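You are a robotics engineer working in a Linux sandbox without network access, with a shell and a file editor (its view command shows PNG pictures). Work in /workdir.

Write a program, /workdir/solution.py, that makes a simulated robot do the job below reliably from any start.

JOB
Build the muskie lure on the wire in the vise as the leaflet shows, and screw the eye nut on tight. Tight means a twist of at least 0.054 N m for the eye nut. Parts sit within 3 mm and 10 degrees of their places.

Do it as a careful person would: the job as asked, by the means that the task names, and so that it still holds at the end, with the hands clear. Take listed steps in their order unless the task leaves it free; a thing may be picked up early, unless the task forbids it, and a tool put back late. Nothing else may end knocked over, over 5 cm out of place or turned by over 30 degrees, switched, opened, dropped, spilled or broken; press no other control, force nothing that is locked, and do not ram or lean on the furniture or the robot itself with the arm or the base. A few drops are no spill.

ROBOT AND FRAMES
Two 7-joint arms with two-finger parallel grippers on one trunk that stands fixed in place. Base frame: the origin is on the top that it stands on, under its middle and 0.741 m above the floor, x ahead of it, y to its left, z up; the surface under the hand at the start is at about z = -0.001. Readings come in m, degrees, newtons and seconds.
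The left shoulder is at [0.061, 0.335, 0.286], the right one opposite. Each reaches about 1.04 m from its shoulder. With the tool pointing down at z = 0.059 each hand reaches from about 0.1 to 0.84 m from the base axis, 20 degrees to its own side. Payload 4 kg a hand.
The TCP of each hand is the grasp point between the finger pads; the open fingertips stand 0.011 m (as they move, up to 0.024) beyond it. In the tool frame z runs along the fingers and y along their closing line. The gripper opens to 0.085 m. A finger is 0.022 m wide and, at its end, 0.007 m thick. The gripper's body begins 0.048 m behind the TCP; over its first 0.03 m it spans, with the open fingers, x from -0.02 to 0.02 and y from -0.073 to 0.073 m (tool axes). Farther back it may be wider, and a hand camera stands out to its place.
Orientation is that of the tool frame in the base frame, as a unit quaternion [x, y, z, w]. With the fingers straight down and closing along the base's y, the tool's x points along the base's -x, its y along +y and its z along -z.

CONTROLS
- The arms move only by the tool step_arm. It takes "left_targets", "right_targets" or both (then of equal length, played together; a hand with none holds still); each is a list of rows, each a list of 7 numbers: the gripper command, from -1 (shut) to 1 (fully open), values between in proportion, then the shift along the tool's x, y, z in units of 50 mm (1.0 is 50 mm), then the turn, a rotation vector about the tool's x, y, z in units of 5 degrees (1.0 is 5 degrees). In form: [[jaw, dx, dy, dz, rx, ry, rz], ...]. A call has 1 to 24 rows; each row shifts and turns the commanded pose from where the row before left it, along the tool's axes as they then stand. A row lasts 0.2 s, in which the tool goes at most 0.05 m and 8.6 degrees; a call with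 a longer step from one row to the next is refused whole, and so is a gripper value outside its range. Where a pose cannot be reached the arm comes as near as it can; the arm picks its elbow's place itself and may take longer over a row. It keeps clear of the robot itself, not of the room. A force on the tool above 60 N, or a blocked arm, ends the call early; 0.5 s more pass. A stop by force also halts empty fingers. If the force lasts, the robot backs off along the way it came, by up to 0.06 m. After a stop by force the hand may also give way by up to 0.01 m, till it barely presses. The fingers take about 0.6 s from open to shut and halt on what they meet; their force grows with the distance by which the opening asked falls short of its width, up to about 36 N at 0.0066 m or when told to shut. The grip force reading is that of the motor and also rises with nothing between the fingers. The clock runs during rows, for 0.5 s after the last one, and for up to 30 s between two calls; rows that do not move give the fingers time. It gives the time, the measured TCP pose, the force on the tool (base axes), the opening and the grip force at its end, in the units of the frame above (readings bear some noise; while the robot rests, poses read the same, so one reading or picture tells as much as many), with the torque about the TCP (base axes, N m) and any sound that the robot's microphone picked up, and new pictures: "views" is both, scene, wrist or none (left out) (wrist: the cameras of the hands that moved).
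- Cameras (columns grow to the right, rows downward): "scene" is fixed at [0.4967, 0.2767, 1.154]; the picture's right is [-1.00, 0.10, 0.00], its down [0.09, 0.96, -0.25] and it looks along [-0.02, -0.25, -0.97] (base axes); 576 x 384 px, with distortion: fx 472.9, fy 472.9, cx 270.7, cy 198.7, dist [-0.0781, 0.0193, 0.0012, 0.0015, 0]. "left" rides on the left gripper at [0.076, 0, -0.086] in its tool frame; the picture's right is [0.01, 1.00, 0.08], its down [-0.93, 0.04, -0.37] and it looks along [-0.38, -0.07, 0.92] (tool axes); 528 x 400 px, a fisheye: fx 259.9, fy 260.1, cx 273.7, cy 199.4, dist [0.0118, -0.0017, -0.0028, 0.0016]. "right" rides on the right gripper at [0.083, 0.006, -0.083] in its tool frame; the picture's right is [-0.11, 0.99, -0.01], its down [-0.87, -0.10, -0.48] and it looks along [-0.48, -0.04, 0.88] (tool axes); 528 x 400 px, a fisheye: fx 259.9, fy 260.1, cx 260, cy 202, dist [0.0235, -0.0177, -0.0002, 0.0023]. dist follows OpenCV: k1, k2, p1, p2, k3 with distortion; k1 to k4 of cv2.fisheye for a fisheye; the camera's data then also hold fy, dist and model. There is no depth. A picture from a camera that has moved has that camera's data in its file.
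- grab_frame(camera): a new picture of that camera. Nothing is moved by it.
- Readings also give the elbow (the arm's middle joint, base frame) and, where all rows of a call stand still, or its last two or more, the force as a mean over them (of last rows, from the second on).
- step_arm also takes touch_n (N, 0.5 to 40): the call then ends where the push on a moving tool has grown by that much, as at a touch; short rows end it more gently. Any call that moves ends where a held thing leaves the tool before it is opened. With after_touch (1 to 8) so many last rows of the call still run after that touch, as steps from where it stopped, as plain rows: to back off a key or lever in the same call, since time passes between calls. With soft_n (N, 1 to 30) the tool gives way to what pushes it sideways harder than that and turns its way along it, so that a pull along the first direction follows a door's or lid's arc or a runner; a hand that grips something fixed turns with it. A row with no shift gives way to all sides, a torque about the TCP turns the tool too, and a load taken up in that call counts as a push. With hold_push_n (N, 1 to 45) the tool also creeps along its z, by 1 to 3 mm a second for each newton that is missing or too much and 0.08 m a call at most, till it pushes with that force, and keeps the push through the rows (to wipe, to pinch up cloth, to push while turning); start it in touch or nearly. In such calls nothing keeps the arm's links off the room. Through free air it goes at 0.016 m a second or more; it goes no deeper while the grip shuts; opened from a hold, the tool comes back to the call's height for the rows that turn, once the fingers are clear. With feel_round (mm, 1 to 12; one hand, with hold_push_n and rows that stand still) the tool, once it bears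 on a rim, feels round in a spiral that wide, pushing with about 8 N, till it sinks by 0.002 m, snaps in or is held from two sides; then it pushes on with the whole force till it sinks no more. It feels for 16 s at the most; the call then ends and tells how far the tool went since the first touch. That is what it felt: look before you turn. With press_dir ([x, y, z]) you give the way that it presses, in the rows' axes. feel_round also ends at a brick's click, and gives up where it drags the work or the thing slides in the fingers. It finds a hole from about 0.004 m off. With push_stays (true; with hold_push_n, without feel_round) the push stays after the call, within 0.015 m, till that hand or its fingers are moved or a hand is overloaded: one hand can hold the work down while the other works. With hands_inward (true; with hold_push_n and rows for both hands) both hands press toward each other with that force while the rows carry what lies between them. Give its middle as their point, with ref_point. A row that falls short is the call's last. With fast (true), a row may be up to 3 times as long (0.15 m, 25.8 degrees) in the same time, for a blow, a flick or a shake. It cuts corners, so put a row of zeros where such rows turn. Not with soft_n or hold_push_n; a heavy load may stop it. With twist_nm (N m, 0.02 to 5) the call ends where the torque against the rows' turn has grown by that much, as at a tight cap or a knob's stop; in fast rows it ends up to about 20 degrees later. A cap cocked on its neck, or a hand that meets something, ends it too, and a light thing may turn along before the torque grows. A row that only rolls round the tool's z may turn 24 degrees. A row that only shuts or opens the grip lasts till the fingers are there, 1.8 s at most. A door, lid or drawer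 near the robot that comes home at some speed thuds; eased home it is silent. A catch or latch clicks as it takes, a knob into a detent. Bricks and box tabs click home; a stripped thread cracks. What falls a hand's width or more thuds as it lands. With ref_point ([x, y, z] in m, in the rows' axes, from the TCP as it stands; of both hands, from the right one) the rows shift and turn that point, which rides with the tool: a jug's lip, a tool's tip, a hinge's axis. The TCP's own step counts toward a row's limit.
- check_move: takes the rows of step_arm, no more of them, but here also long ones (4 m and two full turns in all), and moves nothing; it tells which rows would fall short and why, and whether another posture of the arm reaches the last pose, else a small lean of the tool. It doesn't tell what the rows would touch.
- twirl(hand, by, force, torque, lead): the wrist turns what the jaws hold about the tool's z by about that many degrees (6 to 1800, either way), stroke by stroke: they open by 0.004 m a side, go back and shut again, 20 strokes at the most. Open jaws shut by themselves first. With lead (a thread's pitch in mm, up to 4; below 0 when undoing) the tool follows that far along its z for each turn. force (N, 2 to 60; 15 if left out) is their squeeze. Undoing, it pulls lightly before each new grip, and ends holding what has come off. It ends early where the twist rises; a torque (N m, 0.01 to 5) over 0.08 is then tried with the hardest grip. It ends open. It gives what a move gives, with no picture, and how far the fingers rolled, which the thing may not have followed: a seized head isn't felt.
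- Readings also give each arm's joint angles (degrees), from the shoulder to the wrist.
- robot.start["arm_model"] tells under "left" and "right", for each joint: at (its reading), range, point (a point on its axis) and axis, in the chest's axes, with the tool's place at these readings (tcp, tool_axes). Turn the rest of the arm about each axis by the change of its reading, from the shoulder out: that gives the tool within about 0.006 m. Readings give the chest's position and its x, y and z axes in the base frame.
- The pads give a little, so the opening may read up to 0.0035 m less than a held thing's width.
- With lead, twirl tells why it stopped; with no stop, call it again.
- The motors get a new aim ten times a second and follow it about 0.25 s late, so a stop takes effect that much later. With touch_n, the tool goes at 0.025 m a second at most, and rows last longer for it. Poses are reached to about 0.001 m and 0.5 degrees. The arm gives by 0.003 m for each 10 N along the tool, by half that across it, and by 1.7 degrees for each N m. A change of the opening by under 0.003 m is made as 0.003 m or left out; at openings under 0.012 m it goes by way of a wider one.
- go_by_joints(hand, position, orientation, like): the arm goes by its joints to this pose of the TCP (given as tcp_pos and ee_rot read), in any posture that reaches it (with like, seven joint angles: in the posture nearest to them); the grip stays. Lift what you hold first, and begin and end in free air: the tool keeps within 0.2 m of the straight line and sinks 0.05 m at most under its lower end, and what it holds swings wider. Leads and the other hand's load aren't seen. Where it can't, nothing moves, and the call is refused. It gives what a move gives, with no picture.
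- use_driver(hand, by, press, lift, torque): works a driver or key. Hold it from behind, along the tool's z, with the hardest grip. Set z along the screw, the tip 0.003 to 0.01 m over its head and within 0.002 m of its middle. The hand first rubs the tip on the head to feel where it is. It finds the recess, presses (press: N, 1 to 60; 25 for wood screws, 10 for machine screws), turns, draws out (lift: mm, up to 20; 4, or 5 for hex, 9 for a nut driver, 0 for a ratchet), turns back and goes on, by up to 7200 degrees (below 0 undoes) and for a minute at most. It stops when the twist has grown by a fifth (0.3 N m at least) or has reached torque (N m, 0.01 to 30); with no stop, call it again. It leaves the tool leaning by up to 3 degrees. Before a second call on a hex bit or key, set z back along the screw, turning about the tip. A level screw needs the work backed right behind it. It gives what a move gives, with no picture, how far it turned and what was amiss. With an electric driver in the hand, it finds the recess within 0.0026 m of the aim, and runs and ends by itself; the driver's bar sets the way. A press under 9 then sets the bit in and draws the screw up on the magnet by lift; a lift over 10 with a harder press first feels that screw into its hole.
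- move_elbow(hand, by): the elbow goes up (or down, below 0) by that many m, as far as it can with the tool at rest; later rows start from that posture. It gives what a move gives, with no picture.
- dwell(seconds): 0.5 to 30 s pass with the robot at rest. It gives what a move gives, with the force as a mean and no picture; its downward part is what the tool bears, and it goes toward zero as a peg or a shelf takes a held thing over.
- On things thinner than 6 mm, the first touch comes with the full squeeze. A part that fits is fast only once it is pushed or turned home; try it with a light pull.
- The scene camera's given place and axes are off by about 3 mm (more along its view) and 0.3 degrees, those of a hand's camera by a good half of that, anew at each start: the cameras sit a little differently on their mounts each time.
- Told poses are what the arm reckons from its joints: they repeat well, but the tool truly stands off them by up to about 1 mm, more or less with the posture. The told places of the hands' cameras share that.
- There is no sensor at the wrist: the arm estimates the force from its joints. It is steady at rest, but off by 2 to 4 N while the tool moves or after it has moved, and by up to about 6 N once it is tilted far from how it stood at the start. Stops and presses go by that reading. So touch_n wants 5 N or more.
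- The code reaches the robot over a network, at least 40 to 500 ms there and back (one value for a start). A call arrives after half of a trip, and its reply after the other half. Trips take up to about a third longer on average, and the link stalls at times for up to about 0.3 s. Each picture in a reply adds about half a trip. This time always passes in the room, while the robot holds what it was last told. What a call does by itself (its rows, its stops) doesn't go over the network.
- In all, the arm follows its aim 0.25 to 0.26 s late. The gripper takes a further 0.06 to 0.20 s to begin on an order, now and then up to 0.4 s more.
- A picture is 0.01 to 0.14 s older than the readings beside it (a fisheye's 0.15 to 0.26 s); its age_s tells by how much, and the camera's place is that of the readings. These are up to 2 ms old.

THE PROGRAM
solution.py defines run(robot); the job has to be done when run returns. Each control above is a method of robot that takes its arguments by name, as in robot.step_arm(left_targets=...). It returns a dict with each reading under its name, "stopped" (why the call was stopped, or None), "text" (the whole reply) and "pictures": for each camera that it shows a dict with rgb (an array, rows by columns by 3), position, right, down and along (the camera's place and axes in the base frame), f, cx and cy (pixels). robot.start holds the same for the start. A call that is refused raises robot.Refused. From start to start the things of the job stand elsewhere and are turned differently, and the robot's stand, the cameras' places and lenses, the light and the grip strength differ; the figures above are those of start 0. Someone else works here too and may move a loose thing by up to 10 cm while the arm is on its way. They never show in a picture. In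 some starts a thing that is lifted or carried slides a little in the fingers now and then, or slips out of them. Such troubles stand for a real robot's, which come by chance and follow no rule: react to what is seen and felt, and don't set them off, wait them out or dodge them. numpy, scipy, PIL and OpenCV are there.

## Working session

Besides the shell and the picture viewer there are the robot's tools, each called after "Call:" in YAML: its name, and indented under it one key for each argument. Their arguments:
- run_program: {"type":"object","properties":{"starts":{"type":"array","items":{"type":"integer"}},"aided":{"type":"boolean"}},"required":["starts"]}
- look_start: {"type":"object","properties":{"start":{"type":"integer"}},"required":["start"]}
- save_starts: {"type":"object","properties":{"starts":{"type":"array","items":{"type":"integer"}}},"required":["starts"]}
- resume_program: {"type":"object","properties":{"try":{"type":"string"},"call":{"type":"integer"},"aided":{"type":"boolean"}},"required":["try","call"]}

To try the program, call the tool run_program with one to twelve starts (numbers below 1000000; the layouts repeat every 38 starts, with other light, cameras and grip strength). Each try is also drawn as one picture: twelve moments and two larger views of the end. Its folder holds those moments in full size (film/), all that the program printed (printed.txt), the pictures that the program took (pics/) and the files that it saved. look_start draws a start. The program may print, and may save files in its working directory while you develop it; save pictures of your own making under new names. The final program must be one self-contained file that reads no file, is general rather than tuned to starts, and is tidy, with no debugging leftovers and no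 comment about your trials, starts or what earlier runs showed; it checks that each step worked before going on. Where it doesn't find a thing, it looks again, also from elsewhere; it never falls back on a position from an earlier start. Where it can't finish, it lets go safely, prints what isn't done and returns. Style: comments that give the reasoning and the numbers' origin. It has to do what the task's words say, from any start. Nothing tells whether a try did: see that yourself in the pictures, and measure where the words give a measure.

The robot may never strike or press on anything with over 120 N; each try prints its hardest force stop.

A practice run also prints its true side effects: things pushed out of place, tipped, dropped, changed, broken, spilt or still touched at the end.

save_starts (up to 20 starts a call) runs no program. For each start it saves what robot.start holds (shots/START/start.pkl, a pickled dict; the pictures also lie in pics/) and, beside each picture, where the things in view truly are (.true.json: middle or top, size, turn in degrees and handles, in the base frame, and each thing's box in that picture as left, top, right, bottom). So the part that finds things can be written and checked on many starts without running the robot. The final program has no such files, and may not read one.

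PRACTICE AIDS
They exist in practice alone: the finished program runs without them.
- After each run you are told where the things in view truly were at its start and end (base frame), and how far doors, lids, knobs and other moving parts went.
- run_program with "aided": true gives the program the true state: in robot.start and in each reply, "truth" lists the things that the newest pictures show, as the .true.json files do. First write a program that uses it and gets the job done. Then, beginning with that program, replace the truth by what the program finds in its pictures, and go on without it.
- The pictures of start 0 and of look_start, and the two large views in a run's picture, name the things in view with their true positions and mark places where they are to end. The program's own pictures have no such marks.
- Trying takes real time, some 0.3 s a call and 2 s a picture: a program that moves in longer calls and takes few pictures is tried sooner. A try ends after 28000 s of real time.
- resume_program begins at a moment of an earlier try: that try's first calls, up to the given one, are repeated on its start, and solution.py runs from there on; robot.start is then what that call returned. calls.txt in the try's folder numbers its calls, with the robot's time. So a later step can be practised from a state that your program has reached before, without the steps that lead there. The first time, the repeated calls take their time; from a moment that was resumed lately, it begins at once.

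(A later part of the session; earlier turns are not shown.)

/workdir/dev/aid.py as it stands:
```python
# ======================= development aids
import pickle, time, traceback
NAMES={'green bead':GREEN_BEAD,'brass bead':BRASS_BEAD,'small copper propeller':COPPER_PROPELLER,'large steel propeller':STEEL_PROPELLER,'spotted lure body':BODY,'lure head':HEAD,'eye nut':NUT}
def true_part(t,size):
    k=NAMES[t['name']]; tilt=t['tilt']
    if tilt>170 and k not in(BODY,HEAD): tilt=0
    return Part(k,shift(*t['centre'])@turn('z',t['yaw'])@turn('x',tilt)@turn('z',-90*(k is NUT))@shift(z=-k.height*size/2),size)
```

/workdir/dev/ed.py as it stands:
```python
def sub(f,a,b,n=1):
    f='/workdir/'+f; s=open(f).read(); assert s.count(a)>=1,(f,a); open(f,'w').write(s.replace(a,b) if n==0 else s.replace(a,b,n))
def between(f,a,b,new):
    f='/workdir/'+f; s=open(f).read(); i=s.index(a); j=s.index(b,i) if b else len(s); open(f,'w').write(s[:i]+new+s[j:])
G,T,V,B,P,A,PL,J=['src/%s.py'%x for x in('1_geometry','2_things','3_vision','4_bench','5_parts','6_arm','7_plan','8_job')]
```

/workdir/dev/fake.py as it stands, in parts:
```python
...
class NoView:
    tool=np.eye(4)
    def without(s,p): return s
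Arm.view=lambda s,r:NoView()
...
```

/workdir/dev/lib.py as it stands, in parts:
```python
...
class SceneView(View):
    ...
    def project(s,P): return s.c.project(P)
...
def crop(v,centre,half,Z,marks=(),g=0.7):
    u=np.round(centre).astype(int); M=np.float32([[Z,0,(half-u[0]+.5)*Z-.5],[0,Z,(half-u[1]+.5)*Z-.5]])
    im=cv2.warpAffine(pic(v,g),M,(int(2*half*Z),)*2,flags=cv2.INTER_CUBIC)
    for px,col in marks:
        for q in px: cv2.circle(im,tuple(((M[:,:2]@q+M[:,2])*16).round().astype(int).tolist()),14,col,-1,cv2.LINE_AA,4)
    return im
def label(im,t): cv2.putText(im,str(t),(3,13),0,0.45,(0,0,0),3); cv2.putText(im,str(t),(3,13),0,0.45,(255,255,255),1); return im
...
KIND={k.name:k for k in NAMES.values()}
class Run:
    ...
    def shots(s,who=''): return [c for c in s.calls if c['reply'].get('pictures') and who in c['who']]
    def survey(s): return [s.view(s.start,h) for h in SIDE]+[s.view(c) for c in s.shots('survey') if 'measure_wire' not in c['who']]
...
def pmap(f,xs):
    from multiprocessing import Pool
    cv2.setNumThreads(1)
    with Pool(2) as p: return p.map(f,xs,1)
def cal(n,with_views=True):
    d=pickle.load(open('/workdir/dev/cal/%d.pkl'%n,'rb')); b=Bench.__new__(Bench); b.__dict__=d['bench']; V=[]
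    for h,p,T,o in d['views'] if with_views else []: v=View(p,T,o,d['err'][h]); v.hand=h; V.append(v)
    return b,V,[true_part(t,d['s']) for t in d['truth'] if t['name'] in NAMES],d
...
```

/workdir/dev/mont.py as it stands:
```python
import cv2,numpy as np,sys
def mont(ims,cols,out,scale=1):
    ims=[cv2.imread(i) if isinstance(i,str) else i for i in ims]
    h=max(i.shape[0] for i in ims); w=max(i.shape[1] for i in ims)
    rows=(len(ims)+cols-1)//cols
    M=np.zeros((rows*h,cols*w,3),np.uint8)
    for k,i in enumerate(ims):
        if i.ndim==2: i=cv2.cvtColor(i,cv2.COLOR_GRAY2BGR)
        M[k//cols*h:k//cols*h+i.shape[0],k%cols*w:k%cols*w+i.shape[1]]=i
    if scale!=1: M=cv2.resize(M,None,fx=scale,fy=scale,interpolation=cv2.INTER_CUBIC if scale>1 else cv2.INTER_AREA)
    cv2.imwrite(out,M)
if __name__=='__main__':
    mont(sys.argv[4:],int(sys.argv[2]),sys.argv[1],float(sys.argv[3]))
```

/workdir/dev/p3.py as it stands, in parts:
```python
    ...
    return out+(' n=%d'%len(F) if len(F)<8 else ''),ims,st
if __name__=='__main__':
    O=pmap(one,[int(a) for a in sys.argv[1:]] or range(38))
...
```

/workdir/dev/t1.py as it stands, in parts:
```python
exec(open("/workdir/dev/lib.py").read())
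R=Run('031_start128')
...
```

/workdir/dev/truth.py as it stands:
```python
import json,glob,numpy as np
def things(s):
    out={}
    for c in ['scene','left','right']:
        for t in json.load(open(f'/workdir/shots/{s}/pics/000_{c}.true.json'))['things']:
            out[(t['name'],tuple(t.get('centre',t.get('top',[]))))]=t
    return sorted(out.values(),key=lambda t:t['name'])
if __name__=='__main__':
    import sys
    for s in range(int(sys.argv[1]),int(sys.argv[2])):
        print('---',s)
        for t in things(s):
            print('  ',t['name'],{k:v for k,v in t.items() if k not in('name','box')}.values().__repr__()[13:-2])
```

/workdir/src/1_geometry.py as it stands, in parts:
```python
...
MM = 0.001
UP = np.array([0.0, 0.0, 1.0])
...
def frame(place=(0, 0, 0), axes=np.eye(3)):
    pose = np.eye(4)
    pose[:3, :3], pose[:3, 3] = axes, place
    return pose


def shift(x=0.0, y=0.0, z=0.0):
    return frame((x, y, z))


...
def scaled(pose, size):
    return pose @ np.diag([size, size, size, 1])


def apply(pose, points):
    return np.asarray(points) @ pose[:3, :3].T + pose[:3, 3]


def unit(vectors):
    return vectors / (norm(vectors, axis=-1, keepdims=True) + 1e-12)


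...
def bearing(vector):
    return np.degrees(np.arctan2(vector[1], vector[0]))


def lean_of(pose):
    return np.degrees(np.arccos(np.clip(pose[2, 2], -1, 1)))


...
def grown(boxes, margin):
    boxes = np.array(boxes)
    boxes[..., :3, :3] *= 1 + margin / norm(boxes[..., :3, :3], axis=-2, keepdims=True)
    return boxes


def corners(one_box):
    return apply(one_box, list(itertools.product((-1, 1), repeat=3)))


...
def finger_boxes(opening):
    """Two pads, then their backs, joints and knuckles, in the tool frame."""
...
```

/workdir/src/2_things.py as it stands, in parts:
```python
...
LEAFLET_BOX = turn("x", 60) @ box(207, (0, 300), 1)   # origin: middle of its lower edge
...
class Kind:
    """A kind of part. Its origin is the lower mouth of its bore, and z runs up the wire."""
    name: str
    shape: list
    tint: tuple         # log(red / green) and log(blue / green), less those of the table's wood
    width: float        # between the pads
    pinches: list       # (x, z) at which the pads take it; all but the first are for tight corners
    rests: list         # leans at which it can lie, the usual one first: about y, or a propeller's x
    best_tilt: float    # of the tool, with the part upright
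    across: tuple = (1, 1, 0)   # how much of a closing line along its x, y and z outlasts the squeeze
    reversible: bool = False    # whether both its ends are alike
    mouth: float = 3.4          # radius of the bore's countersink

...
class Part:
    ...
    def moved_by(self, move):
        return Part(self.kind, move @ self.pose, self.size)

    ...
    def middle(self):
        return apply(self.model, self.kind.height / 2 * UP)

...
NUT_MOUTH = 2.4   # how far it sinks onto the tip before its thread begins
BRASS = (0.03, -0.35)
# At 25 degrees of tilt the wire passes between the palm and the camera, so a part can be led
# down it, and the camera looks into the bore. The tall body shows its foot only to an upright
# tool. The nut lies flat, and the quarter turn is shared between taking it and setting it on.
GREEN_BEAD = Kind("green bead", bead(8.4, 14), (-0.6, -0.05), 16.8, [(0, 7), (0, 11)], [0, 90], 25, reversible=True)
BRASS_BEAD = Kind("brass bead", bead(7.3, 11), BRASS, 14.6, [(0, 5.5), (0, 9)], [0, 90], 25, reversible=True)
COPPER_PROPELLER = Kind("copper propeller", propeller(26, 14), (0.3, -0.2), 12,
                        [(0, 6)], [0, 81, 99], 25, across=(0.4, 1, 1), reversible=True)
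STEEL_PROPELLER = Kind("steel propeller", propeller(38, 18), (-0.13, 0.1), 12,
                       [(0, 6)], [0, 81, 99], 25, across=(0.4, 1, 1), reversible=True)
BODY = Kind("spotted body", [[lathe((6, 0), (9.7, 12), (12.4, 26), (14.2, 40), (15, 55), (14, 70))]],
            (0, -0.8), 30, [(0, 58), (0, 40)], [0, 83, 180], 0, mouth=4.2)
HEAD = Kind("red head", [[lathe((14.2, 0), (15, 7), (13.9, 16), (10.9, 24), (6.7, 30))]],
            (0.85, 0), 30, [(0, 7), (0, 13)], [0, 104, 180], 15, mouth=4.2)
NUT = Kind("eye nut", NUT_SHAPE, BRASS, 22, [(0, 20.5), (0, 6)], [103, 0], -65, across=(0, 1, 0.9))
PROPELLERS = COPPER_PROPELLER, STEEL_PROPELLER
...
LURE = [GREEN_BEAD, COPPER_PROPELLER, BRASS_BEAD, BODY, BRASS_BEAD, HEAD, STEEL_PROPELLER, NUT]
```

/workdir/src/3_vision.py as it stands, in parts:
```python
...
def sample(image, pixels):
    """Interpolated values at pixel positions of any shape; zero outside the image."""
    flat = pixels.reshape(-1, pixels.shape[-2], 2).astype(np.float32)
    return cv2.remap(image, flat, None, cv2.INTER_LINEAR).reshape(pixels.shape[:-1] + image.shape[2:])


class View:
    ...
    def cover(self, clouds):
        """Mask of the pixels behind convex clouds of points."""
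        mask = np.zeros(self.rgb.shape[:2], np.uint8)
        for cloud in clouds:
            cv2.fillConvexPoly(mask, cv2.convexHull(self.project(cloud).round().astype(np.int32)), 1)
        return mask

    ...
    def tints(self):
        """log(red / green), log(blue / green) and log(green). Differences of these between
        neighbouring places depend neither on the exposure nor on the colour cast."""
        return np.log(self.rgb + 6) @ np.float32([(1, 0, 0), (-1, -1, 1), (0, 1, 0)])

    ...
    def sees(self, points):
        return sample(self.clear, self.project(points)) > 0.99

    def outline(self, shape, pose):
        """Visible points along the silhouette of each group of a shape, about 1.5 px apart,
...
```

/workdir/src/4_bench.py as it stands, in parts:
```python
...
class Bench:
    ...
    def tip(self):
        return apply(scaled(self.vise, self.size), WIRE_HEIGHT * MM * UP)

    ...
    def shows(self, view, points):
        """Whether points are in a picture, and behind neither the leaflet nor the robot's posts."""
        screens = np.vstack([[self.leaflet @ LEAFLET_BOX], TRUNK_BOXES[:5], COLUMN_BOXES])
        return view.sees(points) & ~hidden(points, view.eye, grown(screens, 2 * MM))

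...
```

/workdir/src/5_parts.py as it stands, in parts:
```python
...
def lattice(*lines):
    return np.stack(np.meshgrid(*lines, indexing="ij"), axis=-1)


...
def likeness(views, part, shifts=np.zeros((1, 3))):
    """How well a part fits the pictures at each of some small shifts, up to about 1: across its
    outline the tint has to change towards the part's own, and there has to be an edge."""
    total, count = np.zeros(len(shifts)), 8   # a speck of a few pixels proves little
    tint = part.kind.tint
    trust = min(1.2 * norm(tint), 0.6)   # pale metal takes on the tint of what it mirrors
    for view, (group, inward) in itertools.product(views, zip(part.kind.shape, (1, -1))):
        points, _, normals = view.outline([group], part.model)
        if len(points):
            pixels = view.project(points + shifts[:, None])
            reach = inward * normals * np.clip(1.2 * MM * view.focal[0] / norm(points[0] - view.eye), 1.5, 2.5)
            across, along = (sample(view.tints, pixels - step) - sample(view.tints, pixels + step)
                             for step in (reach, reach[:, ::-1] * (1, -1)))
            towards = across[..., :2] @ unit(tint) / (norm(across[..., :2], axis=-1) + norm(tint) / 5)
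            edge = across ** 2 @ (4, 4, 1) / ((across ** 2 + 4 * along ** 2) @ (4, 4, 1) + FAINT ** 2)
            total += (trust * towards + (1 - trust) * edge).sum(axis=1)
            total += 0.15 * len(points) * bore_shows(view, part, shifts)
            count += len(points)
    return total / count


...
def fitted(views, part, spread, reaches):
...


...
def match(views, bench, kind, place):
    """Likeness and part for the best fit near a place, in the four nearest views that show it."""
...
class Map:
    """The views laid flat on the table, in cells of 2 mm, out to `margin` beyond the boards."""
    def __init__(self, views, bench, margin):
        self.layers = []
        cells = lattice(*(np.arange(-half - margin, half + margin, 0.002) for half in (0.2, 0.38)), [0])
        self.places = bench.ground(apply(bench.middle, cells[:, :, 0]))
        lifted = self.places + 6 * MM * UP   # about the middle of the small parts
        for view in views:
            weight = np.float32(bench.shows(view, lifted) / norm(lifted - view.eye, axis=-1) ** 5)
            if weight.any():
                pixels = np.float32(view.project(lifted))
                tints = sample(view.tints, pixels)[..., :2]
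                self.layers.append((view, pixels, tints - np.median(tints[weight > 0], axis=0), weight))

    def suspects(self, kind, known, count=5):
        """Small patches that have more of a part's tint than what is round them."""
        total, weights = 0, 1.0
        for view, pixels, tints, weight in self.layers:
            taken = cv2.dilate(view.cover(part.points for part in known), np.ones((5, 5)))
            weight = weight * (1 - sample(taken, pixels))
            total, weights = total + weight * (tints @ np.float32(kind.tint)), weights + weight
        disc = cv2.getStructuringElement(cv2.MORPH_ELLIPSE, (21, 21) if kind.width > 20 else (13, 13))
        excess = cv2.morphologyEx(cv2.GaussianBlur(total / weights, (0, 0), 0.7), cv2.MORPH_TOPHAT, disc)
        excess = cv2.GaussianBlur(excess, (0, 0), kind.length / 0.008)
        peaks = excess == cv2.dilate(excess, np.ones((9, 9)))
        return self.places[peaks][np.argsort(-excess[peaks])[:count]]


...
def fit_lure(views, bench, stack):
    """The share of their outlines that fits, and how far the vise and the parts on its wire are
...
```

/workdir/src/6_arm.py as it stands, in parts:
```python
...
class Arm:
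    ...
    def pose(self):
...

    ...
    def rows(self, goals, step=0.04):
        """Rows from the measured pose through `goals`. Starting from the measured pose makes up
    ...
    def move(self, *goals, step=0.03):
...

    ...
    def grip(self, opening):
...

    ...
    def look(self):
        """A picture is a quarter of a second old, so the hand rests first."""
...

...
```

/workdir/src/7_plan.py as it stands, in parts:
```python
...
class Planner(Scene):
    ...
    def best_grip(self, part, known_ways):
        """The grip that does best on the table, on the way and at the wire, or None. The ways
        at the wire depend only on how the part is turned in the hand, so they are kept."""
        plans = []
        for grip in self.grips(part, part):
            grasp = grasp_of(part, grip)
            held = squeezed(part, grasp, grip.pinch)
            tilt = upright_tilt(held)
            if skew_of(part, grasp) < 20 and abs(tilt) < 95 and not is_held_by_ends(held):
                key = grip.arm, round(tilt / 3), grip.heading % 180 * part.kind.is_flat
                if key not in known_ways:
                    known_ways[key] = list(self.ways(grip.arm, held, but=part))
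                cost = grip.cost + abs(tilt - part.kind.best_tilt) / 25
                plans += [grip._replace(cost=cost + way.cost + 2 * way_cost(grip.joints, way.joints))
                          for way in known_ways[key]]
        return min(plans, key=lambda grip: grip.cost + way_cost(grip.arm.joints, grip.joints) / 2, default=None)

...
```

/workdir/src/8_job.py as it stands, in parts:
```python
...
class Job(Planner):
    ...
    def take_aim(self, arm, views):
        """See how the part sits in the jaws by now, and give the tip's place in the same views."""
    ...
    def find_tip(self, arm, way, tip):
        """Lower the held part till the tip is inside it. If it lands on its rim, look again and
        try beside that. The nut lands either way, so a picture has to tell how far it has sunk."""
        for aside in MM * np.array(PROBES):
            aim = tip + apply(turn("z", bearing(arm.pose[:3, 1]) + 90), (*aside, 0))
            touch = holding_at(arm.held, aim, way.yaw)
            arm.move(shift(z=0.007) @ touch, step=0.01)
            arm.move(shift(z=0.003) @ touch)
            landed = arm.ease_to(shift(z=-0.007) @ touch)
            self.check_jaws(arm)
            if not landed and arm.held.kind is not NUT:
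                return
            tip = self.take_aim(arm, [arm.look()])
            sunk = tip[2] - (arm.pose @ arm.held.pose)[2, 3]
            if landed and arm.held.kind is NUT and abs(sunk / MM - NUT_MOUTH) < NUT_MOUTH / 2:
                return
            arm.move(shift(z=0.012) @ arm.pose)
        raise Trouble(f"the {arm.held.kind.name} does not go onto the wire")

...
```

View /tmp/a.png

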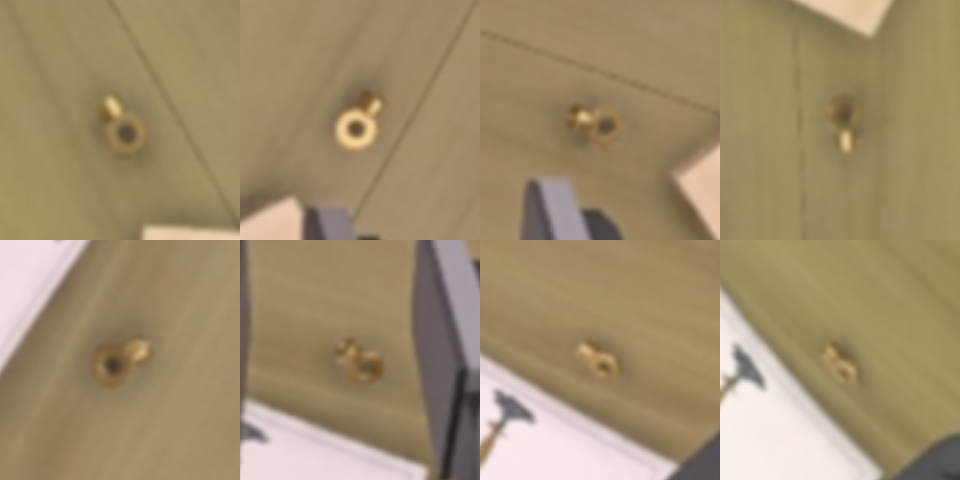

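```bash
cd /workdir/dev && ls ../runs | sed 's/_start.*//' | sort | uniq -c | tail -12; df -h /workdir | tail -1; cat p3.py; cat > t2.py <<'EOF'
exec(open("/workdir/dev/lib.py").read())
def data(k):
    if isinstance(k,int): b,V,P,d=cal(k)
    else:
        R=Run(k); b=R.bench; V=R.survey(); T={}
        for v in V:
            for t in v.truth or []:
                if t['name'] in NAMES: T[t['name'],round(t['centre'][0],2),round(t['centre'][1],2)]=t
        P=[true_part(t,b.size) for t in T.values()]
    return b,V,P
def one(k):
    b,V,P=data(k); rows=[]; W=[]
    for v in V:
        m=cv2.erode(v.cover(corners(piece) for piece in v.tool@finger_boxes(v.opening)[:2]),np.ones((5,5)))>0
        f=np.median(v.tints[m],axis=0)[:2]
        L=apply(b.leaflet@LEAFLET_BOX,lattice(np.linspace(-.9,.9,20),np.linspace(-.9,.9,20),[0]).reshape(-1,3)); L=L[v.sees(L)]
        w=np.median(sample(v.tints,v.project(L)),axis=0)[:2]-f if len(L)>100 else None
        if w is not None: W.append(w)
        for p in P:
            if norm(v.eye-p.middle)>.45 or not b.shows(v,p.middle[None])[0]: continue
            pts,px,nm=v.outline(p.kind.shape[:1],p.model)
            if len(pts)<10: continue
            i=np.median(sample(v.tints,px-2*nm),axis=0)[:2]; o=np.median(sample(v.tints,px+4*nm),axis=0)[:2]
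            rows.append((LURE.index(p.kind),p.bottom>b.table+.006,*(i-f),*(o-f)))
    return k,np.array(rows),np.array(W)
if __name__=='__main__':
    K=list(range(38))+[os.path.basename(d) for d in glob.glob('../runs/031_*')+glob.glob('../runs/025_*')]
    D=pmap(one,K); pickle.dump(D,open('/tmp/t2.pkl','wb'))
    print('white-finger: within start sd',np.mean([W.std(0) for _,_,W in D if len(W)>1],axis=0),'mean',np.mean([np.median(W,0) for _,_,W in D],0),'between',np.std([np.median(W,0) for _,_,W in D],0))
    for n in sorted(set(LURE.index(k) for k in LURE)):
        M=np.array([r[r[:,0]==n].mean(0) for _,r,_ in D if (r[:,0]==n).any()]); d=M[:,2:4]-M[:,4:6]
        A=np.c_[M[:,4:6],np.ones(len(M))]; c=np.linalg.lstsq(A,M[:,2:4],rcond=None)[0]
        print(LURE[n].name,'in',M[:,2:4].mean(0).round(2),M[:,2:4].std(0).round(2),'out',M[:,4:6].mean(0).round(2),M[:,4:6].std(0).round(2),'diff',d.mean(0).round(2),d.std(0).round(2),'slope',c[:2].ravel().round(2),'res',(M[:,2:4]-A@c).std(0).round(2))
EOF
timeout 570 python t2.py
```

```text
      4 015
      1 016
      1 017
      1 018
      1 019
      1 020
      6 021
     11 022
     11 023
     10 024
     12 025
     12 031
/dev/vda        252G  6.1G   76G   8% /
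exec(open('lib.py').read())
def one(n):
    b,V,P,d=cal(n); t=time.time(); F=search(V,b,LURE+[NUT],[],.1); out='%2d'%n; ims=[]; st=[]
    for f in F:
        k=f.kind; p=min([p for p in P if p.kind is k],key=lambda p:norm(p.middle-f.middle)); e=norm(p.middle-f.middle)*1e3
        sc=max(s for s,_ in f.fits); fs=max([s for s,q in f.fits if min(norm((q.middle-p.middle)[:2]) for p in P if p.kind is k)>.02],default=0)
        ax=2 if k is NUT else 0; dy=(bearing(f.pose[:3,ax])-bearing(p.pose[:3,ax])+90)%180-90 if k.is_flat else 0
        if k is NUT and f.pose[:3,2]@p.pose[:3,2]<0: dy+=180
        st.append((k.name,sc,fs))
        if e>5 or sc-fs<.15 or sc<.58 or abs(dy)>10 or 3<lean_of(p.pose)<100 or abs(lean_of(f.pose)-lean_of(p.pose))>5:
            out+=' %s:%.0f/%.0f e%.0f y%.0f l%.0f/%.0f'%(k.name[:3],sc*100,fs*100,e,dy,lean_of(f.pose),lean_of(p.pose))
            for v in nearest_views(V,b,p.middle,2): ims.append(label(crop(v,v.project(p.middle),30,3,[(v.outline(k.shape,scaled(f.pose,b.size))[1][::2],(0,0,255))]),n))
    return out+(' n=%d'%len(F) if len(F)<8 else ''),ims,st
if __name__=='__main__':
    O=pmap(one,[int(a) for a in sys.argv[1:]] or range(38))
    for x in O:
        if len(x[0])>2: print(x[0])
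    for k in KIND: a=np.array([s[1:] for x in O for s in x[2] if s[0]==k]); print(k,np.percentile(a[:,0],[0,10,50]).round(2),np.percentile(a[:,1],[50,90,100]).round(2))
    mont(sum([x[1] for x in O],[]),10,'../view/a.png')multiprocessing.pool.RemoteTraceback: 
"""
Traceback (most recent call last):
  File "/workdir/dev/t2.py", line 12, in one
    b,V,P=data(k); rows=[]; W=[]
          ~~~~^^^
  File "/workdir/dev/t2.py", line 5, in data
    R=Run(k); b=R.bench; V=R.survey(); T={}
                ^^^^^^^
AttributeError: 'Run' object has no attribute 'bench'
"""

The above exception was the direct cause of the following exception:

Traceback (most recent call last):
  File "/workdir/dev/t2.py", line 28, in <module>
    D=pmap(one,K); pickle.dump(D,open('/tmp/t2.pkl','wb'))
  File "<string>", line 77, in pmap
AttributeError: 'Run' object has no attribute 'bench'
```

```bash
cd /workdir/dev && cat >> lib.py <<'EOF'
def survey_data(k):
    """bench, survey views, true parts for a cal layout number or a run name"""
    if isinstance(k,int): return cal(k)[:3]
    R=Run(k); b=R.bench; V=R.survey(); T={}
    for v in V:
        for t in v.truth or []:
            if t['name'] in NAMES: T[t['name'],round(t['centre'][0],2),round(t['centre'][1],2)]=t
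    return b,V,[true_part(t,b.size) for t in T.values()]
def runs(*pre): return sorted(os.path.basename(d) for p in pre for d in glob.glob('/workdir/runs/%s_*'%p) if not d.endswith('025_start86'))
EOF
sed -i 's/b,V,P=data(k)/b,V,P=survey_data(k)/; s/K=list(range(38)).*/K=list(range(38))+runs("025","031")/' t2.py; timeout 570 python t2.py
```

```text
white-finger: within start sd [0.0189 0.0196] mean [-0.0349 -0.0068] between [0.0156 0.0202]
green bead in [-0.48 -0.39] [0.07 0.07] out [ 0.11 -0.16] [0.06 0.12] diff [-0.59 -0.23] [0.09 0.13] slope [ 0.24 -0.1  -0.22  0.12] res [0.07 0.07]
copper propeller in [ 0.43 -0.56] [0.07 0.19] out [ 0.12 -0.15] [0.05 0.11] diff [ 0.31 -0.41] [0.07 0.19] slope [ 0.49 -0.49 -0.12  0.58] res [0.06 0.18]
brass bead in [ 0.16 -0.54] [0.04 0.1 ] out [ 0.11 -0.15] [0.05 0.11] diff [ 0.05 -0.4 ] [0.06 0.13] slope [ 0.27 -0.32  0.04  0.29] res [0.04 0.1 ]
spotted body in [ 0.15 -0.87] [0.04 0.25] out [ 0.12 -0.17] [0.05 0.11] diff [ 0.02 -0.69] [0.06 0.27] slope [ 0.22 -0.74 -0.09  0.3 ] res [0.04 0.25]
red head in [ 0.8  -0.17] [0.1  0.21] out [ 0.11 -0.15] [0.05 0.1 ] diff [ 0.69 -0.02] [0.11 0.21] slope [0.19 0.72 0.07 0.32] res [0.1 0.2]
steel propeller in [-0.02  0.  ] [0.03 0.04] out [ 0.12 -0.15] [0.05 0.11] diff [-0.14  0.15] [0.04 0.1 ] slope [ 0.39 -0.2  -0.03  0.19] res [0.03 0.03]
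eye nut in [ 0.16 -0.54] [0.07 0.14] out [ 0.11 -0.16] [0.05 0.11] diff [ 0.05 -0.38] [0.06 0.14] slope [ 0.59 -0.51 -0.11  0.47] res [0.06 0.13]
```

```bash
cd /workdir/dev && cat > t3.py <<'EOF'
exec(open("/workdir/dev/lib.py").read())
def extra(k):
    name,t0,t1=k; R=Run(name); C=[c for c in R.shots('look_down_on') if t0<c['reply']['time']<t1][:8]; V=[R.view(c) for c in C]; b=R.bench
    tr=[t for v in V for t in v.truth if 'nut' in t['name']]
    return b,V,[true_part(tr[0],b.size)],[Part(KIND[n],T,b.size) for n,T in C[0]['stack']]
def one(k):
    if isinstance(k,tuple): b,V,P,known=extra(k)
    else: b,V,P=survey_data(k); known=[]
    M=Map(V,b,.1); out=[]
    for kind in [BODY, HEAD, GREEN_BEAD, COPPER_PROPELLER, NUT, BRASS_BEAD, STEEL_PROPELLER]:
        T=[p for p in P if p.kind is kind]
        if not T: continue
        S=M.suspects(kind,known,30); near=np.array([norm((S-p.middle)[:,:2],axis=1)<max(.016,kind.length/3) for p in T])
        F=[match(V,b,kind,s) for s in S[:6][~near.any(0)[:6]][:3 if kind in(NUT,BRASS_BEAD,STEEL_PROPELLER) else 1]]
        hulls=[inv(grown(o.hull,2*MM)) for o in known+T]
        fs=max([s for s,q in F if q and all(abs(apply(h,q.middle)).max()>1 for h in hulls)],default=0)
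        for p,n in zip(T,near):
            r=np.argmax(n) if n.any() else 30; s,q=match(V,b,kind,S[r] if r<30 else p.middle)
            out.append((str(k),kind.name,r,s,fs,norm(q.middle-p.middle)*1e3,lean_of(q.pose),lean_of(p.pose)))
        known=known+T
    return out
if __name__=='__main__':
    K=list(range(38))+runs('025','031')+[('031_start128',843,1152),('031_start128',1276,1639)]
    if len(sys.argv)>2: K=runs(*sys.argv[2:])
    O=sum(pmap(one,K),[]); pickle.dump(O,open('/tmp/t3_%s.pkl'%sys.argv[1],'wb'))
    for k in KIND:
        a=np.array([o[2:6] for o in O if o[1]==k]); print(k,'rank',np.sort(a[:,0])[-4:],'true',np.sort(a[:,1])[:4].round(2),np.median(a[:,1]).round(2),'false',np.sort(a[:,2])[-4:].round(2),'err',np.sort(a[:,3])[-3:].round(1))
    print([(o[0],o[1],round(o[6]),round(o[7])) for o in O if abs(o[6]-o[7])>6])
EOF
nohup python t3.py old > /tmp/t3_old.txt 2>&1 &
sleep 20; cat > e2.py <<'EOF'
from ed import *
between(V,'        """log(red / green), log(blue / green) and log(green). Diff','    def without(','''        """log(red / green), log(blue / green) and log(green), less those of the grey pads, which
        takes out the exposure and the colour cast."""
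        tints = np.log(self.rgb + 6) @ np.float32([(1, 0, 0), (-1, -1, 1), (0, 1, 0)])
        pads = self.cover(corners(pad) for pad in self.tool @ finger_boxes(self.opening)[:2])
        return tints - np.median(tints[cv2.erode(pads, np.ones((5, 5))) > 0], axis=0)

''')
between(P,'    tint = part.kind.tint\n','            edge = across','''    trust = np.clip(0.6 * norm(part.kind.tint), 0.2, 0.6)   # pale metal takes on the tint of what it mirrors
    for view, (group, inward) in itertools.product(views, zip(part.kind.shape, (1, -1))):
        points, _, normals = view.outline([group], part.model)
        if len(points):
            pixels = view.project(points + shifts[:, None])
            reach = inward * normals * np.clip(1.2 * MM * view.focal[0] / norm(points[0] - view.eye), 1.5, 2.5)
            inner, outer, ahead, behind = (sample(view.tints, pixels + sign * step)
                                           for step in (reach, reach[:, ::-1] * (1, -1)) for sign in (-1, 1))
            across, along, wanted = inner - outer, ahead - behind, part.kind.tint - outer[..., :2]
            towards = ((across[..., :2] * unit(wanted)).sum(axis=-1)
                       / (norm(across[..., :2], axis=-1) + norm(wanted, axis=-1) / 8 + 0.01))
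''')
between(P,'                tints = sample(view.tints, pixels)','    def suspects','''                self.layers.append((view, pixels, sample(view.tints, pixels)[..., :2], weight))

''')
sub(P,'''        total, weights = 0, 1.0
''','''        total, weights = 0, 1.0
''')
sub(P,'''            total, weights = total + weight * (tints @ np.float32(kind.tint)), weights + weight
''','''            unlike = norm(tints - np.float32(kind.tint), axis=-1)
            total, weights = total + weight * (np.median(unlike[shown > 0]) - unlike), weights + weight
''')
sub(P,'for view, pixels, tints, weight in self.layers','for view, pixels, tints, shown in self.layers')
sub(P,'weight = weight * (1 - sample','weight = shown * (1 - sample')
sub(T,"less those of the table's wood","where the colour is purest")
sub(T,'BRASS = (0.03, -0.35)','BRASS = (0.22, -0.7)')
sub(T,'(-0.6, -0.05)','(-0.6, -0.45)')
sub(T,'(0.3, -0.2), 12','(0.55, -0.65), 12')
sub(T,'(-0.13, 0.1)','(-0.06, 0.05)')
sub(T,'(0, -0.8), 30','(0.2, -1.2), 30')
sub(T,'(0.85, 0), 30','(1.0, -0.2), 30')
EOF
python e2.py; sleep 540; cat /tmp/t3_old.txt
```

```text
(no output)
```

```bash
cd /workdir/dev && cat > t4.py <<'EOF'
exec(open("/workdir/dev/lib.py").read())
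# nut landings: true vs estimated heights
ims=[]
for name in runs(*sys.argv[1:]):
    R=Run(name); s=R.bench.size
    last=[t for c in R.shots() for t in c['reply'].get('truth') or [] if 'nut' in t['name']][-1]
    for c in R.shots('find_tip'):
        h=[k for k in c['held']][0]
        if c['held'][h][0]!='eye nut': continue
        n=R.calls[c['n']]; v=R.view(c); t=[t for t in v.truth if 'nut' in t['name']]; st=[t for t in v.truth if 'steel' in t['name']]
        held=Part(NUT,n['held'][h][1] if h in n['held'] else c['held'][h][1],s).moved_by(v.tool); stack=[Part(KIND[a],T,s) for a,T in n['stack']]; R.bench.vise=n['vise']
        sh,off=fit_lure([v.without(held)],R.bench,stack)
        print(name,c['reply']['time'],'tilt %.0f'%(180-lean_of(v.tool)),'over final %.1f'%((t[0]['foot_top_z'][0]-last['foot_top_z'][0])*1e3) if t else '','sunk %.1f'%((R.bench.tip[2]+off[2]-held.pose[2,3])*1e3),'off',(off*1e3).round(1),'share %.2f'%sh,'nut err %.1f'%((held.middle[2]-t[0]['centre'][2])*1e3) if t else '','steel err %.1f'%((stack[-1].middle[2]+off[2]-st[0]['centre'][2])*1e3) if st else '')
        if '128' in name or '137' in name: ims.append(label(crop(v,v.project(held.pose[:3,3]),70,3,[(v.outline(NUT.shape,held.model)[1][::2],(0,0,255))]+[(v.outline(p.kind.shape,frame(off)@p.model)[1][::2],(0,255,0)) for p in stack[-2:]]),c['reply']['time']))
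mont(ims,3,'/tmp/a.png')
EOF
python t4.py 025 031; cat /tmp/t3_old.txt
```

```text
025_start76 1419.3 tilt 61 over final 4.0 sunk 2.2 off [-0.6  1.8 -0.9] share 0.56 nut err 0.3 steel err -0.2
025_start77 815.8 tilt 69 over final 6.0 sunk 0.4 off [-0.2 -0.1 -0.1] share 0.66 nut err -0.1 steel err 0.2
025_start77 828.4 tilt 69 over final 3.0 sunk 3.2 off [-0.4 -0.1 -0.3] share 0.65 nut err -0.1 steel err -0.0
025_start78 714.9 tilt 42 over final 4.0 sunk 2.9 off [ 0.2 -0.1 -0. ] share 0.60 nut err 0.3 steel err 0.2
025_start80 1135.2 tilt 44 over final 3.0 sunk 2.6 off [-0.1 -0.1 -1. ] share 0.70 nut err -1.2 steel err -0.5
025_start81 780.6 tilt 83 over final 3.0 sunk 2.5 off [ 0.1 -0.2 -0.5] share 0.60 nut err 0.6 steel err -0.8
025_start83 716.5 tilt 77 over final 3.0 sunk 2.9 off [-0.1 -0.4 -0.8] share 0.65 nut err 0.4 steel err -0.6
025_start84 682.3 tilt 70 over final 3.0 sunk 2.6 off [-0.3  0.4 -0.5] share 0.66 nut err 0.4 steel err 0.4
025_start88 1107.0 tilt 59 over final 3.0 sunk 3.3 off [-0.1  0.1  0. ] share 0.67 nut err 0.6 steel err 1.1
031_start100 895.2 tilt 43 over final 3.0 sunk 2.3 off [-0.   0.  -0.3] share 0.65 nut err -0.8 steel err -1.2
031_start128 1258.7 tilt 93 over final 3.0 sunk 0.7 off [-0.  -0.1 -1.1] share 0.65 nut err 2.2 steel err 0.5
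031_start128 1268.2 tilt 93 over final 3.0 sunk 0.5 off [ 0.1 -0.  -1.2] share 0.66 nut err 2.3 steel err 0.4
031_start128 2582.2 tilt 58 over final 3.0 sunk 2.7 off [ 0.  -0.2 -0. ] share 0.67 nut err 1.3 steel err 1.6
031_start129 679.8 tilt 59 over final 3.0 sunk 1.9 off [-0.   0.  -0.8] share 0.59 nut err 0.7 steel err 0.3
031_start130 521.9 tilt 68 over final 3.0 sunk 2.1 off [ 0.1  0.2 -0.3] share 0.68 nut err 0.5 steel err 0.1
031_start131 1046.0 tilt 94 over final 4.0 sunk 1.6 off [-0.3  0.1 -0.1] share 0.51 nut err 0.7 steel err -0.4
031_start132 892.5 tilt 43 over final 3.0 sunk 2.3 off [-0.  -0.  -0.9] share 0.70 nut err -0.1 steel err 0.1
031_start133 944.3 tilt 94 over final 3.0 sunk 1.9 off [ 0.1  0.1 -1. ] share 0.63 nut err 0.1 steel err -1.0
031_start134 819.4 tilt 80 over final 3.0 sunk 2.4 off [ 0.  -0.  -0.2] share 0.63 nut err 1.0 steel err 0.6
031_start135 1255.5 tilt 78 over final 3.0 sunk 2.8 off [-0.   0.   0.4] share 0.62 nut err -0.6 steel err -0.0
031_start136 1041.2 tilt 67 over final 3.0 sunk 1.8 off [-0.1  0.   0.3] share 0.65 nut err 0.9 steel err 0.1
031_start137 775.7 tilt 92 over final 5.0 sunk -0.6 off [-1.   0.1 -1.4] share 0.61 nut err 0.2 steel err 0.3
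031_start137 786.2 tilt 92 over final 2.0 sunk 2.2 off [-0.   0.  -1.4] share 0.63 nut err 1.5 steel err 0.4
031_start139 879.1 tilt 77 over final 3.0 sunk 3.0 off [-0.  -0.  -0.1] share 0.71 nut err 0.3 steel err -0.4
```

View /tmp/a.png

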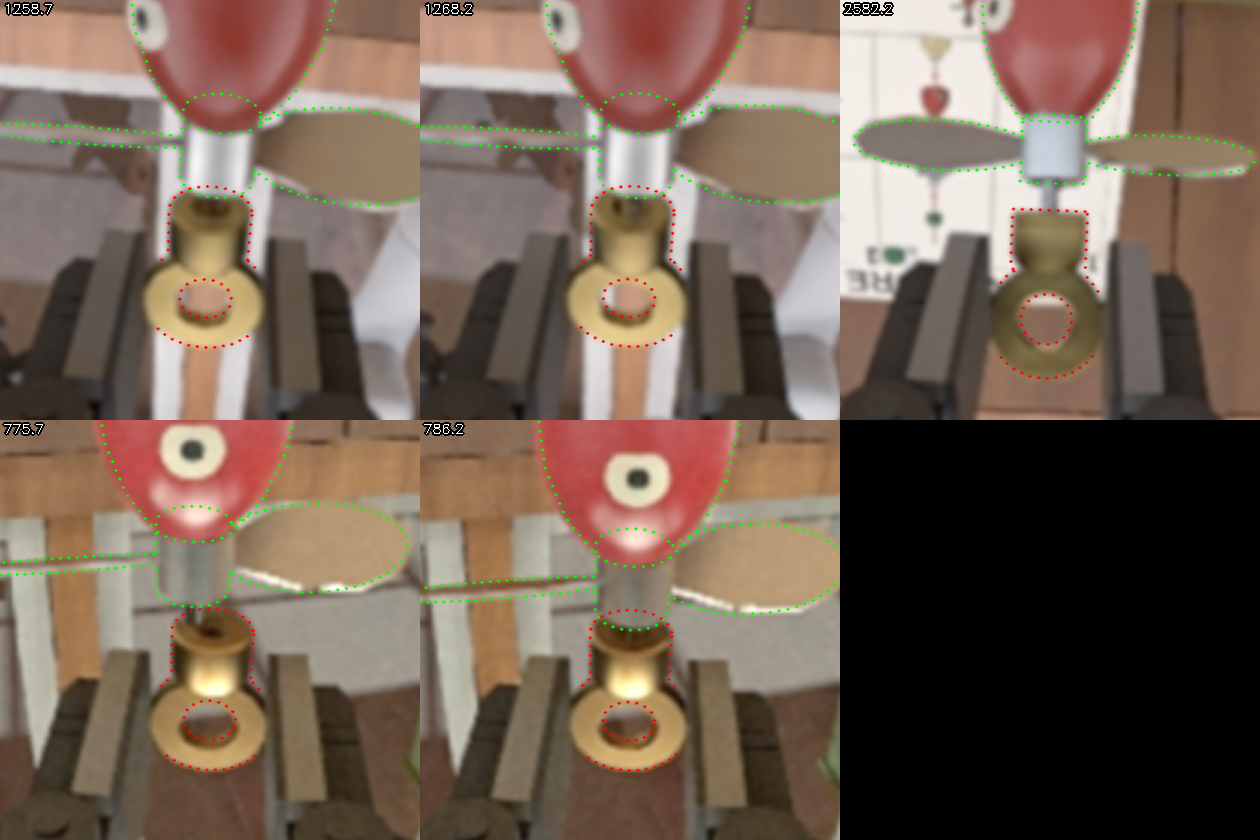

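```bash
cd /workdir/dev && cat /tmp/t3_old.txt; python - <<'EOF'
s=open('t4.py').read()
s=s.replace("        print(name","        e=held.pose[:3,3]-(R.bench.tip+off-NUT_MOUTH*MM*UP); u=unit(held.pose[:3,3]-v.eye); y=unit(np.cross(UP,u)); E=np.array([u,y,np.cross(u,y)])@e*1e3\n        print(name").replace("'off',(off*1e3).round(1),'share %.2f'%sh,","'along,side,up',E.round(1),'el %.0f'%np.degrees(np.arcsin(u[2])),")
open('t4.py','w').write(s)
EOF
python t4.py 025 031 | cut -c1-105; cat /tmp/t3_old.txt
```

```text
025_start76 1419.3 tilt 61 over final 4.0 sunk 2.2 along,side,up [0.4 0.2 0.2] el 3 nut err 0.3 steel err
025_start77 815.8 tilt 69 over final 6.0 sunk 0.4 along,side,up [ 0.9 -0.1  1.9] el 9 nut err -0.1 steel 
025_start77 828.4 tilt 69 over final 3.0 sunk 3.2 along,side,up [-2.3  0.1 -0.4] el 9 nut err -0.1 steel 
025_start78 714.9 tilt 42 over final 4.0 sunk 2.9 along,side,up [ 0.2  0.7 -0.4] el -15 nut err 0.3 steel
025_start80 1135.2 tilt 44 over final 3.0 sunk 2.6 along,side,up [ 0.  -0.8 -0.2] el -16 nut err -1.2 ste
025_start81 780.6 tilt 83 over final 3.0 sunk 2.5 along,side,up [ 1.7  0.3 -0.9] el 25 nut err 0.6 steel 
025_start83 716.5 tilt 77 over final 3.0 sunk 2.9 along,side,up [-0.5 -0.7 -0.4] el 17 nut err 0.4 steel 
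025_start84 682.3 tilt 70 over final 3.0 sunk 2.6 along,side,up [ 0.6  0.5 -0.3] el 9 nut err 0.4 steel e
025_start88 1107.0 tilt 59 over final 3.0 sunk 3.3 along,side,up [ 0.9 -0.3 -0.9] el -0 nut err 0.6 steel
031_start100 895.2 tilt 43 over final 3.0 sunk 2.3 along,side,up [ 0.3 -0.4  0.1] el -14 nut err -0.8 ste
031_start128 1258.7 tilt 93 over final 3.0 sunk 0.7 along,side,up [ 1.5 -0.6  1. ] el 36 nut err 2.2 stee
031_start128 1268.2 tilt 93 over final 3.0 sunk 0.5 along,side,up [ 1.9 -0.3  1. ] el 36 nut err 2.3 stee
031_start128 2582.2 tilt 58 over final 3.0 sunk 2.7 along,side,up [ 1.4 -0.3 -0.3] el 1 nut err 1.3 steel
031_start129 679.8 tilt 59 over final 3.0 sunk 1.9 along,side,up [0.3 1.1 0.5] el 1 nut err 0.7 steel err
031_start130 521.9 tilt 68 over final 3.0 sunk 2.1 along,side,up [0.1 0.2 0.2] el 8 nut err 0.5 steel err
031_start131 1046.0 tilt 94 over final 4.0 sunk 1.6 along,side,up [0.7 0.3 0.5] el 31 nut err 0.7 steel e
031_start132 892.5 tilt 43 over final 3.0 sunk 2.3 along,side,up [-0.7  0.8 -0.1] el -14 nut err -0.1 ste
031_start133 944.3 tilt 94 over final 3.0 sunk 1.9 along,side,up [ 1.4  0.5 -0.4] el 35 nut err 0.1 steel
031_start134 819.4 tilt 80 over final 3.0 sunk 2.4 along,side,up [ 0.6 -0.7 -0.2] el 20 nut err 1.0 steel
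031_start135 1255.5 tilt 78 over final 3.0 sunk 2.8 along,side,up [-0.6 -0.3 -0.3] el 18 nut err -0.6 ste
031_start136 1041.2 tilt 67 over final 3.0 sunk 1.8 along,side,up [1.3 0.7 0.5] el 5 nut err 0.9 steel er
031_start137 775.7 tilt 92 over final 5.0 sunk -0.6 along,side,up [1.9 3.4 2.4] el 34 nut err 0.2 steel e
031_start137 786.2 tilt 92 over final 2.0 sunk 2.2 along,side,up [ 1.4  0.1 -0.7] el 35 nut err 1.5 steel
031_start139 879.1 tilt 77 over final 3.0 sunk 3.0 along,side,up [-0.9  0.4 -0.3] el 18 nut err 0.3 steel
```

```bash
cd /workdir/dev && cat > e3.py <<'EOF'
from ed import *
between(J,"            tip = self.take_aim(arm, [arm.look()])\n","            arm.move(shift(z=0.012) @ arm.pose)",'''            view = arm.look()
            tip = self.take_aim(arm, [view])
            # Measured square to the line of sight, so that an error in depth does not count.
            sight = unit(tip - view.eye)
            proud = ((arm.pose @ arm.held.pose)[:3, 3] - tip + NUT_MOUTH * MM * UP) @ unit(UP - sight[2] * sight)
            if landed and arm.held.kind is NUT and -NUT_MOUTH < proud / MM < 0.55 * NUT_MOUTH:
                return
''')
sub(PL,"                cost = grip.cost + abs(tilt - part.kind.best_tilt) / 25\n","""                off = abs(tilt - part.kind.best_tilt) / 25
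                cost = grip.cost + (4 * off ** 2 if part.kind is NUT else off)
""")
sub(T,"[103, 0], -65,","[103, 0], -60,")
sub(T,"The nut lies flat, and the quarter turn is shared between taking it and setting it on.","At -60 degrees the camera looks level at the nut, and so sees how far it has sunk.")
EOF
python e3.py; cat > t5.py <<'EOF'
exec(open("/workdir/dev/lib.py").read())
R=Run(sys.argv[1]); t0,t1=map(float,sys.argv[2:4]); key=sys.argv[4]
for c in R.shots('approach'):
    if t0<c['reply']['time']<t1:
        n=R.calls[c['n']]; v=R.view(c); t=[t for t in v.truth if key in t['name']]
        f=lambda T:(T[:3,3].round(4).tolist(),round(lean_of(T),1),round(bearing(T[:3,0])))
        print(c['reply']['time'],f(c['wanted'][1]),f(n['wanted'][1]),t and (t[0]['centre'],t[0]['tilt']))
EOF
python t5.py 031_start100 460 700 head; python t5.py 031_start128 490 650 head;cat /tmp/t3_old.txt
```

```text
509.4 ([0.4092, -0.2093, -0.0087], np.float64(0.0), 0) ([0.4098, -0.2099, -0.0091], np.float64(0.0), 0) ([0.409, -0.211, 0.006], 0)
512.0 ([0.4098, -0.2099, -0.0091], np.float64(0.0), 0) ([0.4096, -0.21, -0.0102], np.float64(0.0), 0) ([0.409, -0.211, 0.006], 0)
522.1 ([0.4096, -0.21, -0.0102], np.float64(0.0), 0) ([0.41, -0.21, -0.0101], np.float64(0.0), 0) ([0.409, -0.211, 0.006], 0)
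524.7 ([0.41, -0.21, -0.0101], np.float64(0.0), 0) ([0.4097, -0.21, -0.0092], np.float64(0.0), 1) ([0.409, -0.211, 0.006], 0)
568.5 ([0.4209, -0.1293, -0.0087], np.float64(0.0), 16) ([0.4213, -0.1292, -0.009], np.float64(0.0), 16) ([0.421, -0.13, 0.006], 0)
571.1 ([0.4213, -0.1292, -0.009], np.float64(0.0), 16) ([0.421, -0.1291, -0.0103], np.float64(0.0), 16) ([0.421, -0.13, 0.006], 0)
581.7 ([0.421, -0.1291, -0.0103], np.float64(0.0), 16) ([0.4217, -0.1288, -0.0102], np.float64(0.0), 15) ([0.421, -0.13, 0.006], 0)
584.9 ([0.4217, -0.1288, -0.0102], np.float64(0.0), 15) ([0.4217, -0.1291, -0.01], np.float64(0.0), 15) ([0.421, -0.13, 0.006], 0)
628.3 ([0.4209, -0.1293, -0.0087], np.float64(0.0), 30) ([0.4205, -0.1285, -0.009], np.float64(0.0), 30) ([0.42, -0.129, 0.006], 0)
630.7 ([0.4205, -0.1285, -0.009], np.float64(0.0), 30) ([0.4206, -0.1288, -0.0102], np.float64(0.0), 30) ([0.42, -0.129, 0.006], 0)
650.5 ([0.4206, -0.1288, -0.0102], np.float64(0.0), 30) ([0.4207, -0.1286, -0.0103], np.float64(0.0), 31) ([0.42, -0.129, 0.006], 0)
653.6 ([0.4207, -0.1286, -0.0103], np.float64(0.0), 31) ([0.4205, -0.1286, -0.0101], np.float64(0.0), 31) ([0.42, -0.129, 0.006], 0)
695.7 ([0.4209, -0.1293, -0.0087], np.float64(0.0), 16) ([0.4214, -0.1286, -0.0089], np.float64(0.0), 17) ([0.42, -0.129, 0.006], 0)
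698.1 ([0.4214, -0.1286, -0.0089], np.float64(0.0), 17) ([0.4214, -0.1284, -0.0089], np.float64(0.0), 17) ([0.42, -0.129, 0.006], 0)
530.5 ([0.151, 0.0301, 0.0131], np.float64(0.0), 0) ([0.1493, 0.0296, 0.0284], np.float64(180.0), 180) ([0.151, 0.03, 0.026], 0)
561.6 ([0.1493, 0.0296, 0.0284], np.float64(180.0), 180) ([0.1476, 0.0299, -0.0002], np.float64(0.0), 0) ([0.151, 0.03, 0.026], 0)
640.5 ([0.1505, 0.0306, 0.0131], np.float64(0.0), 0) ([0.1491, 0.0305, 0.0128], np.float64(0.0), 0) ([0.151, 0.03, 0.026], 0)
642.9 ([0.1491, 0.0305, 0.0128], np.float64(0.0), 0) ([0.1491, 0.0301, 0.0118], np.float64(0.0), 1) ([0.151, 0.03, 0.026], 0)
```

```bash
cd /workdir/dev && cat > t6.py <<'EOF'
exec(open("/workdir/dev/lib.py").read())
R=Run('031_start128'); ims=[]; b=R.bench
for c in R.shots('approach'):
    if 520<c['reply']['time']<641:
        n=R.calls[c['n']]; v=R.view(c); t=true_part([t for t in v.truth if 'head' in t['name']][0],b.size); p=Part(HEAD,n['wanted'][1],b.size); f=fitted([v],t,(2,2,1.5,0,0,6,1),(6,4,3,2))
        print(likeness([v],p),likeness([v],f),match([v],b,HEAD,t.middle)[0],lean_of(match([v],b,HEAD,t.middle)[1].pose),[apply(inv(scaled(x,b.size)),t.middle) for x in b.boards])
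        ims.append(crop(v,v.project(t.middle),60,3,[(v.outline(HEAD.shape,p.model)[1][::2],(255,0,0)),(v.outline(HEAD.shape,f.model)[1][::2],(0,255,0))]))
mont(ims,3,'/tmp/a.png')
EOF
python t6.py; cat /tmp/t3_old.txt
```

```text
[0.8647] [0.6945] 0.8241761128101165 180.0 [array([-0.4143, -0.0628,  0.0275]), array([0.0138, 0.075 , 0.0275])]
[0.8644] [0.824] 0.8654667886934118 0.0 [array([-0.4143, -0.0628,  0.0275]), array([0.0138, 0.075 , 0.0275])]
[0.793] [0.7983] 0.7959562495320348 8.537736462515939e-07 [array([-0.4143, -0.0628,  0.0275]), array([0.0138, 0.075 , 0.0275])]
```

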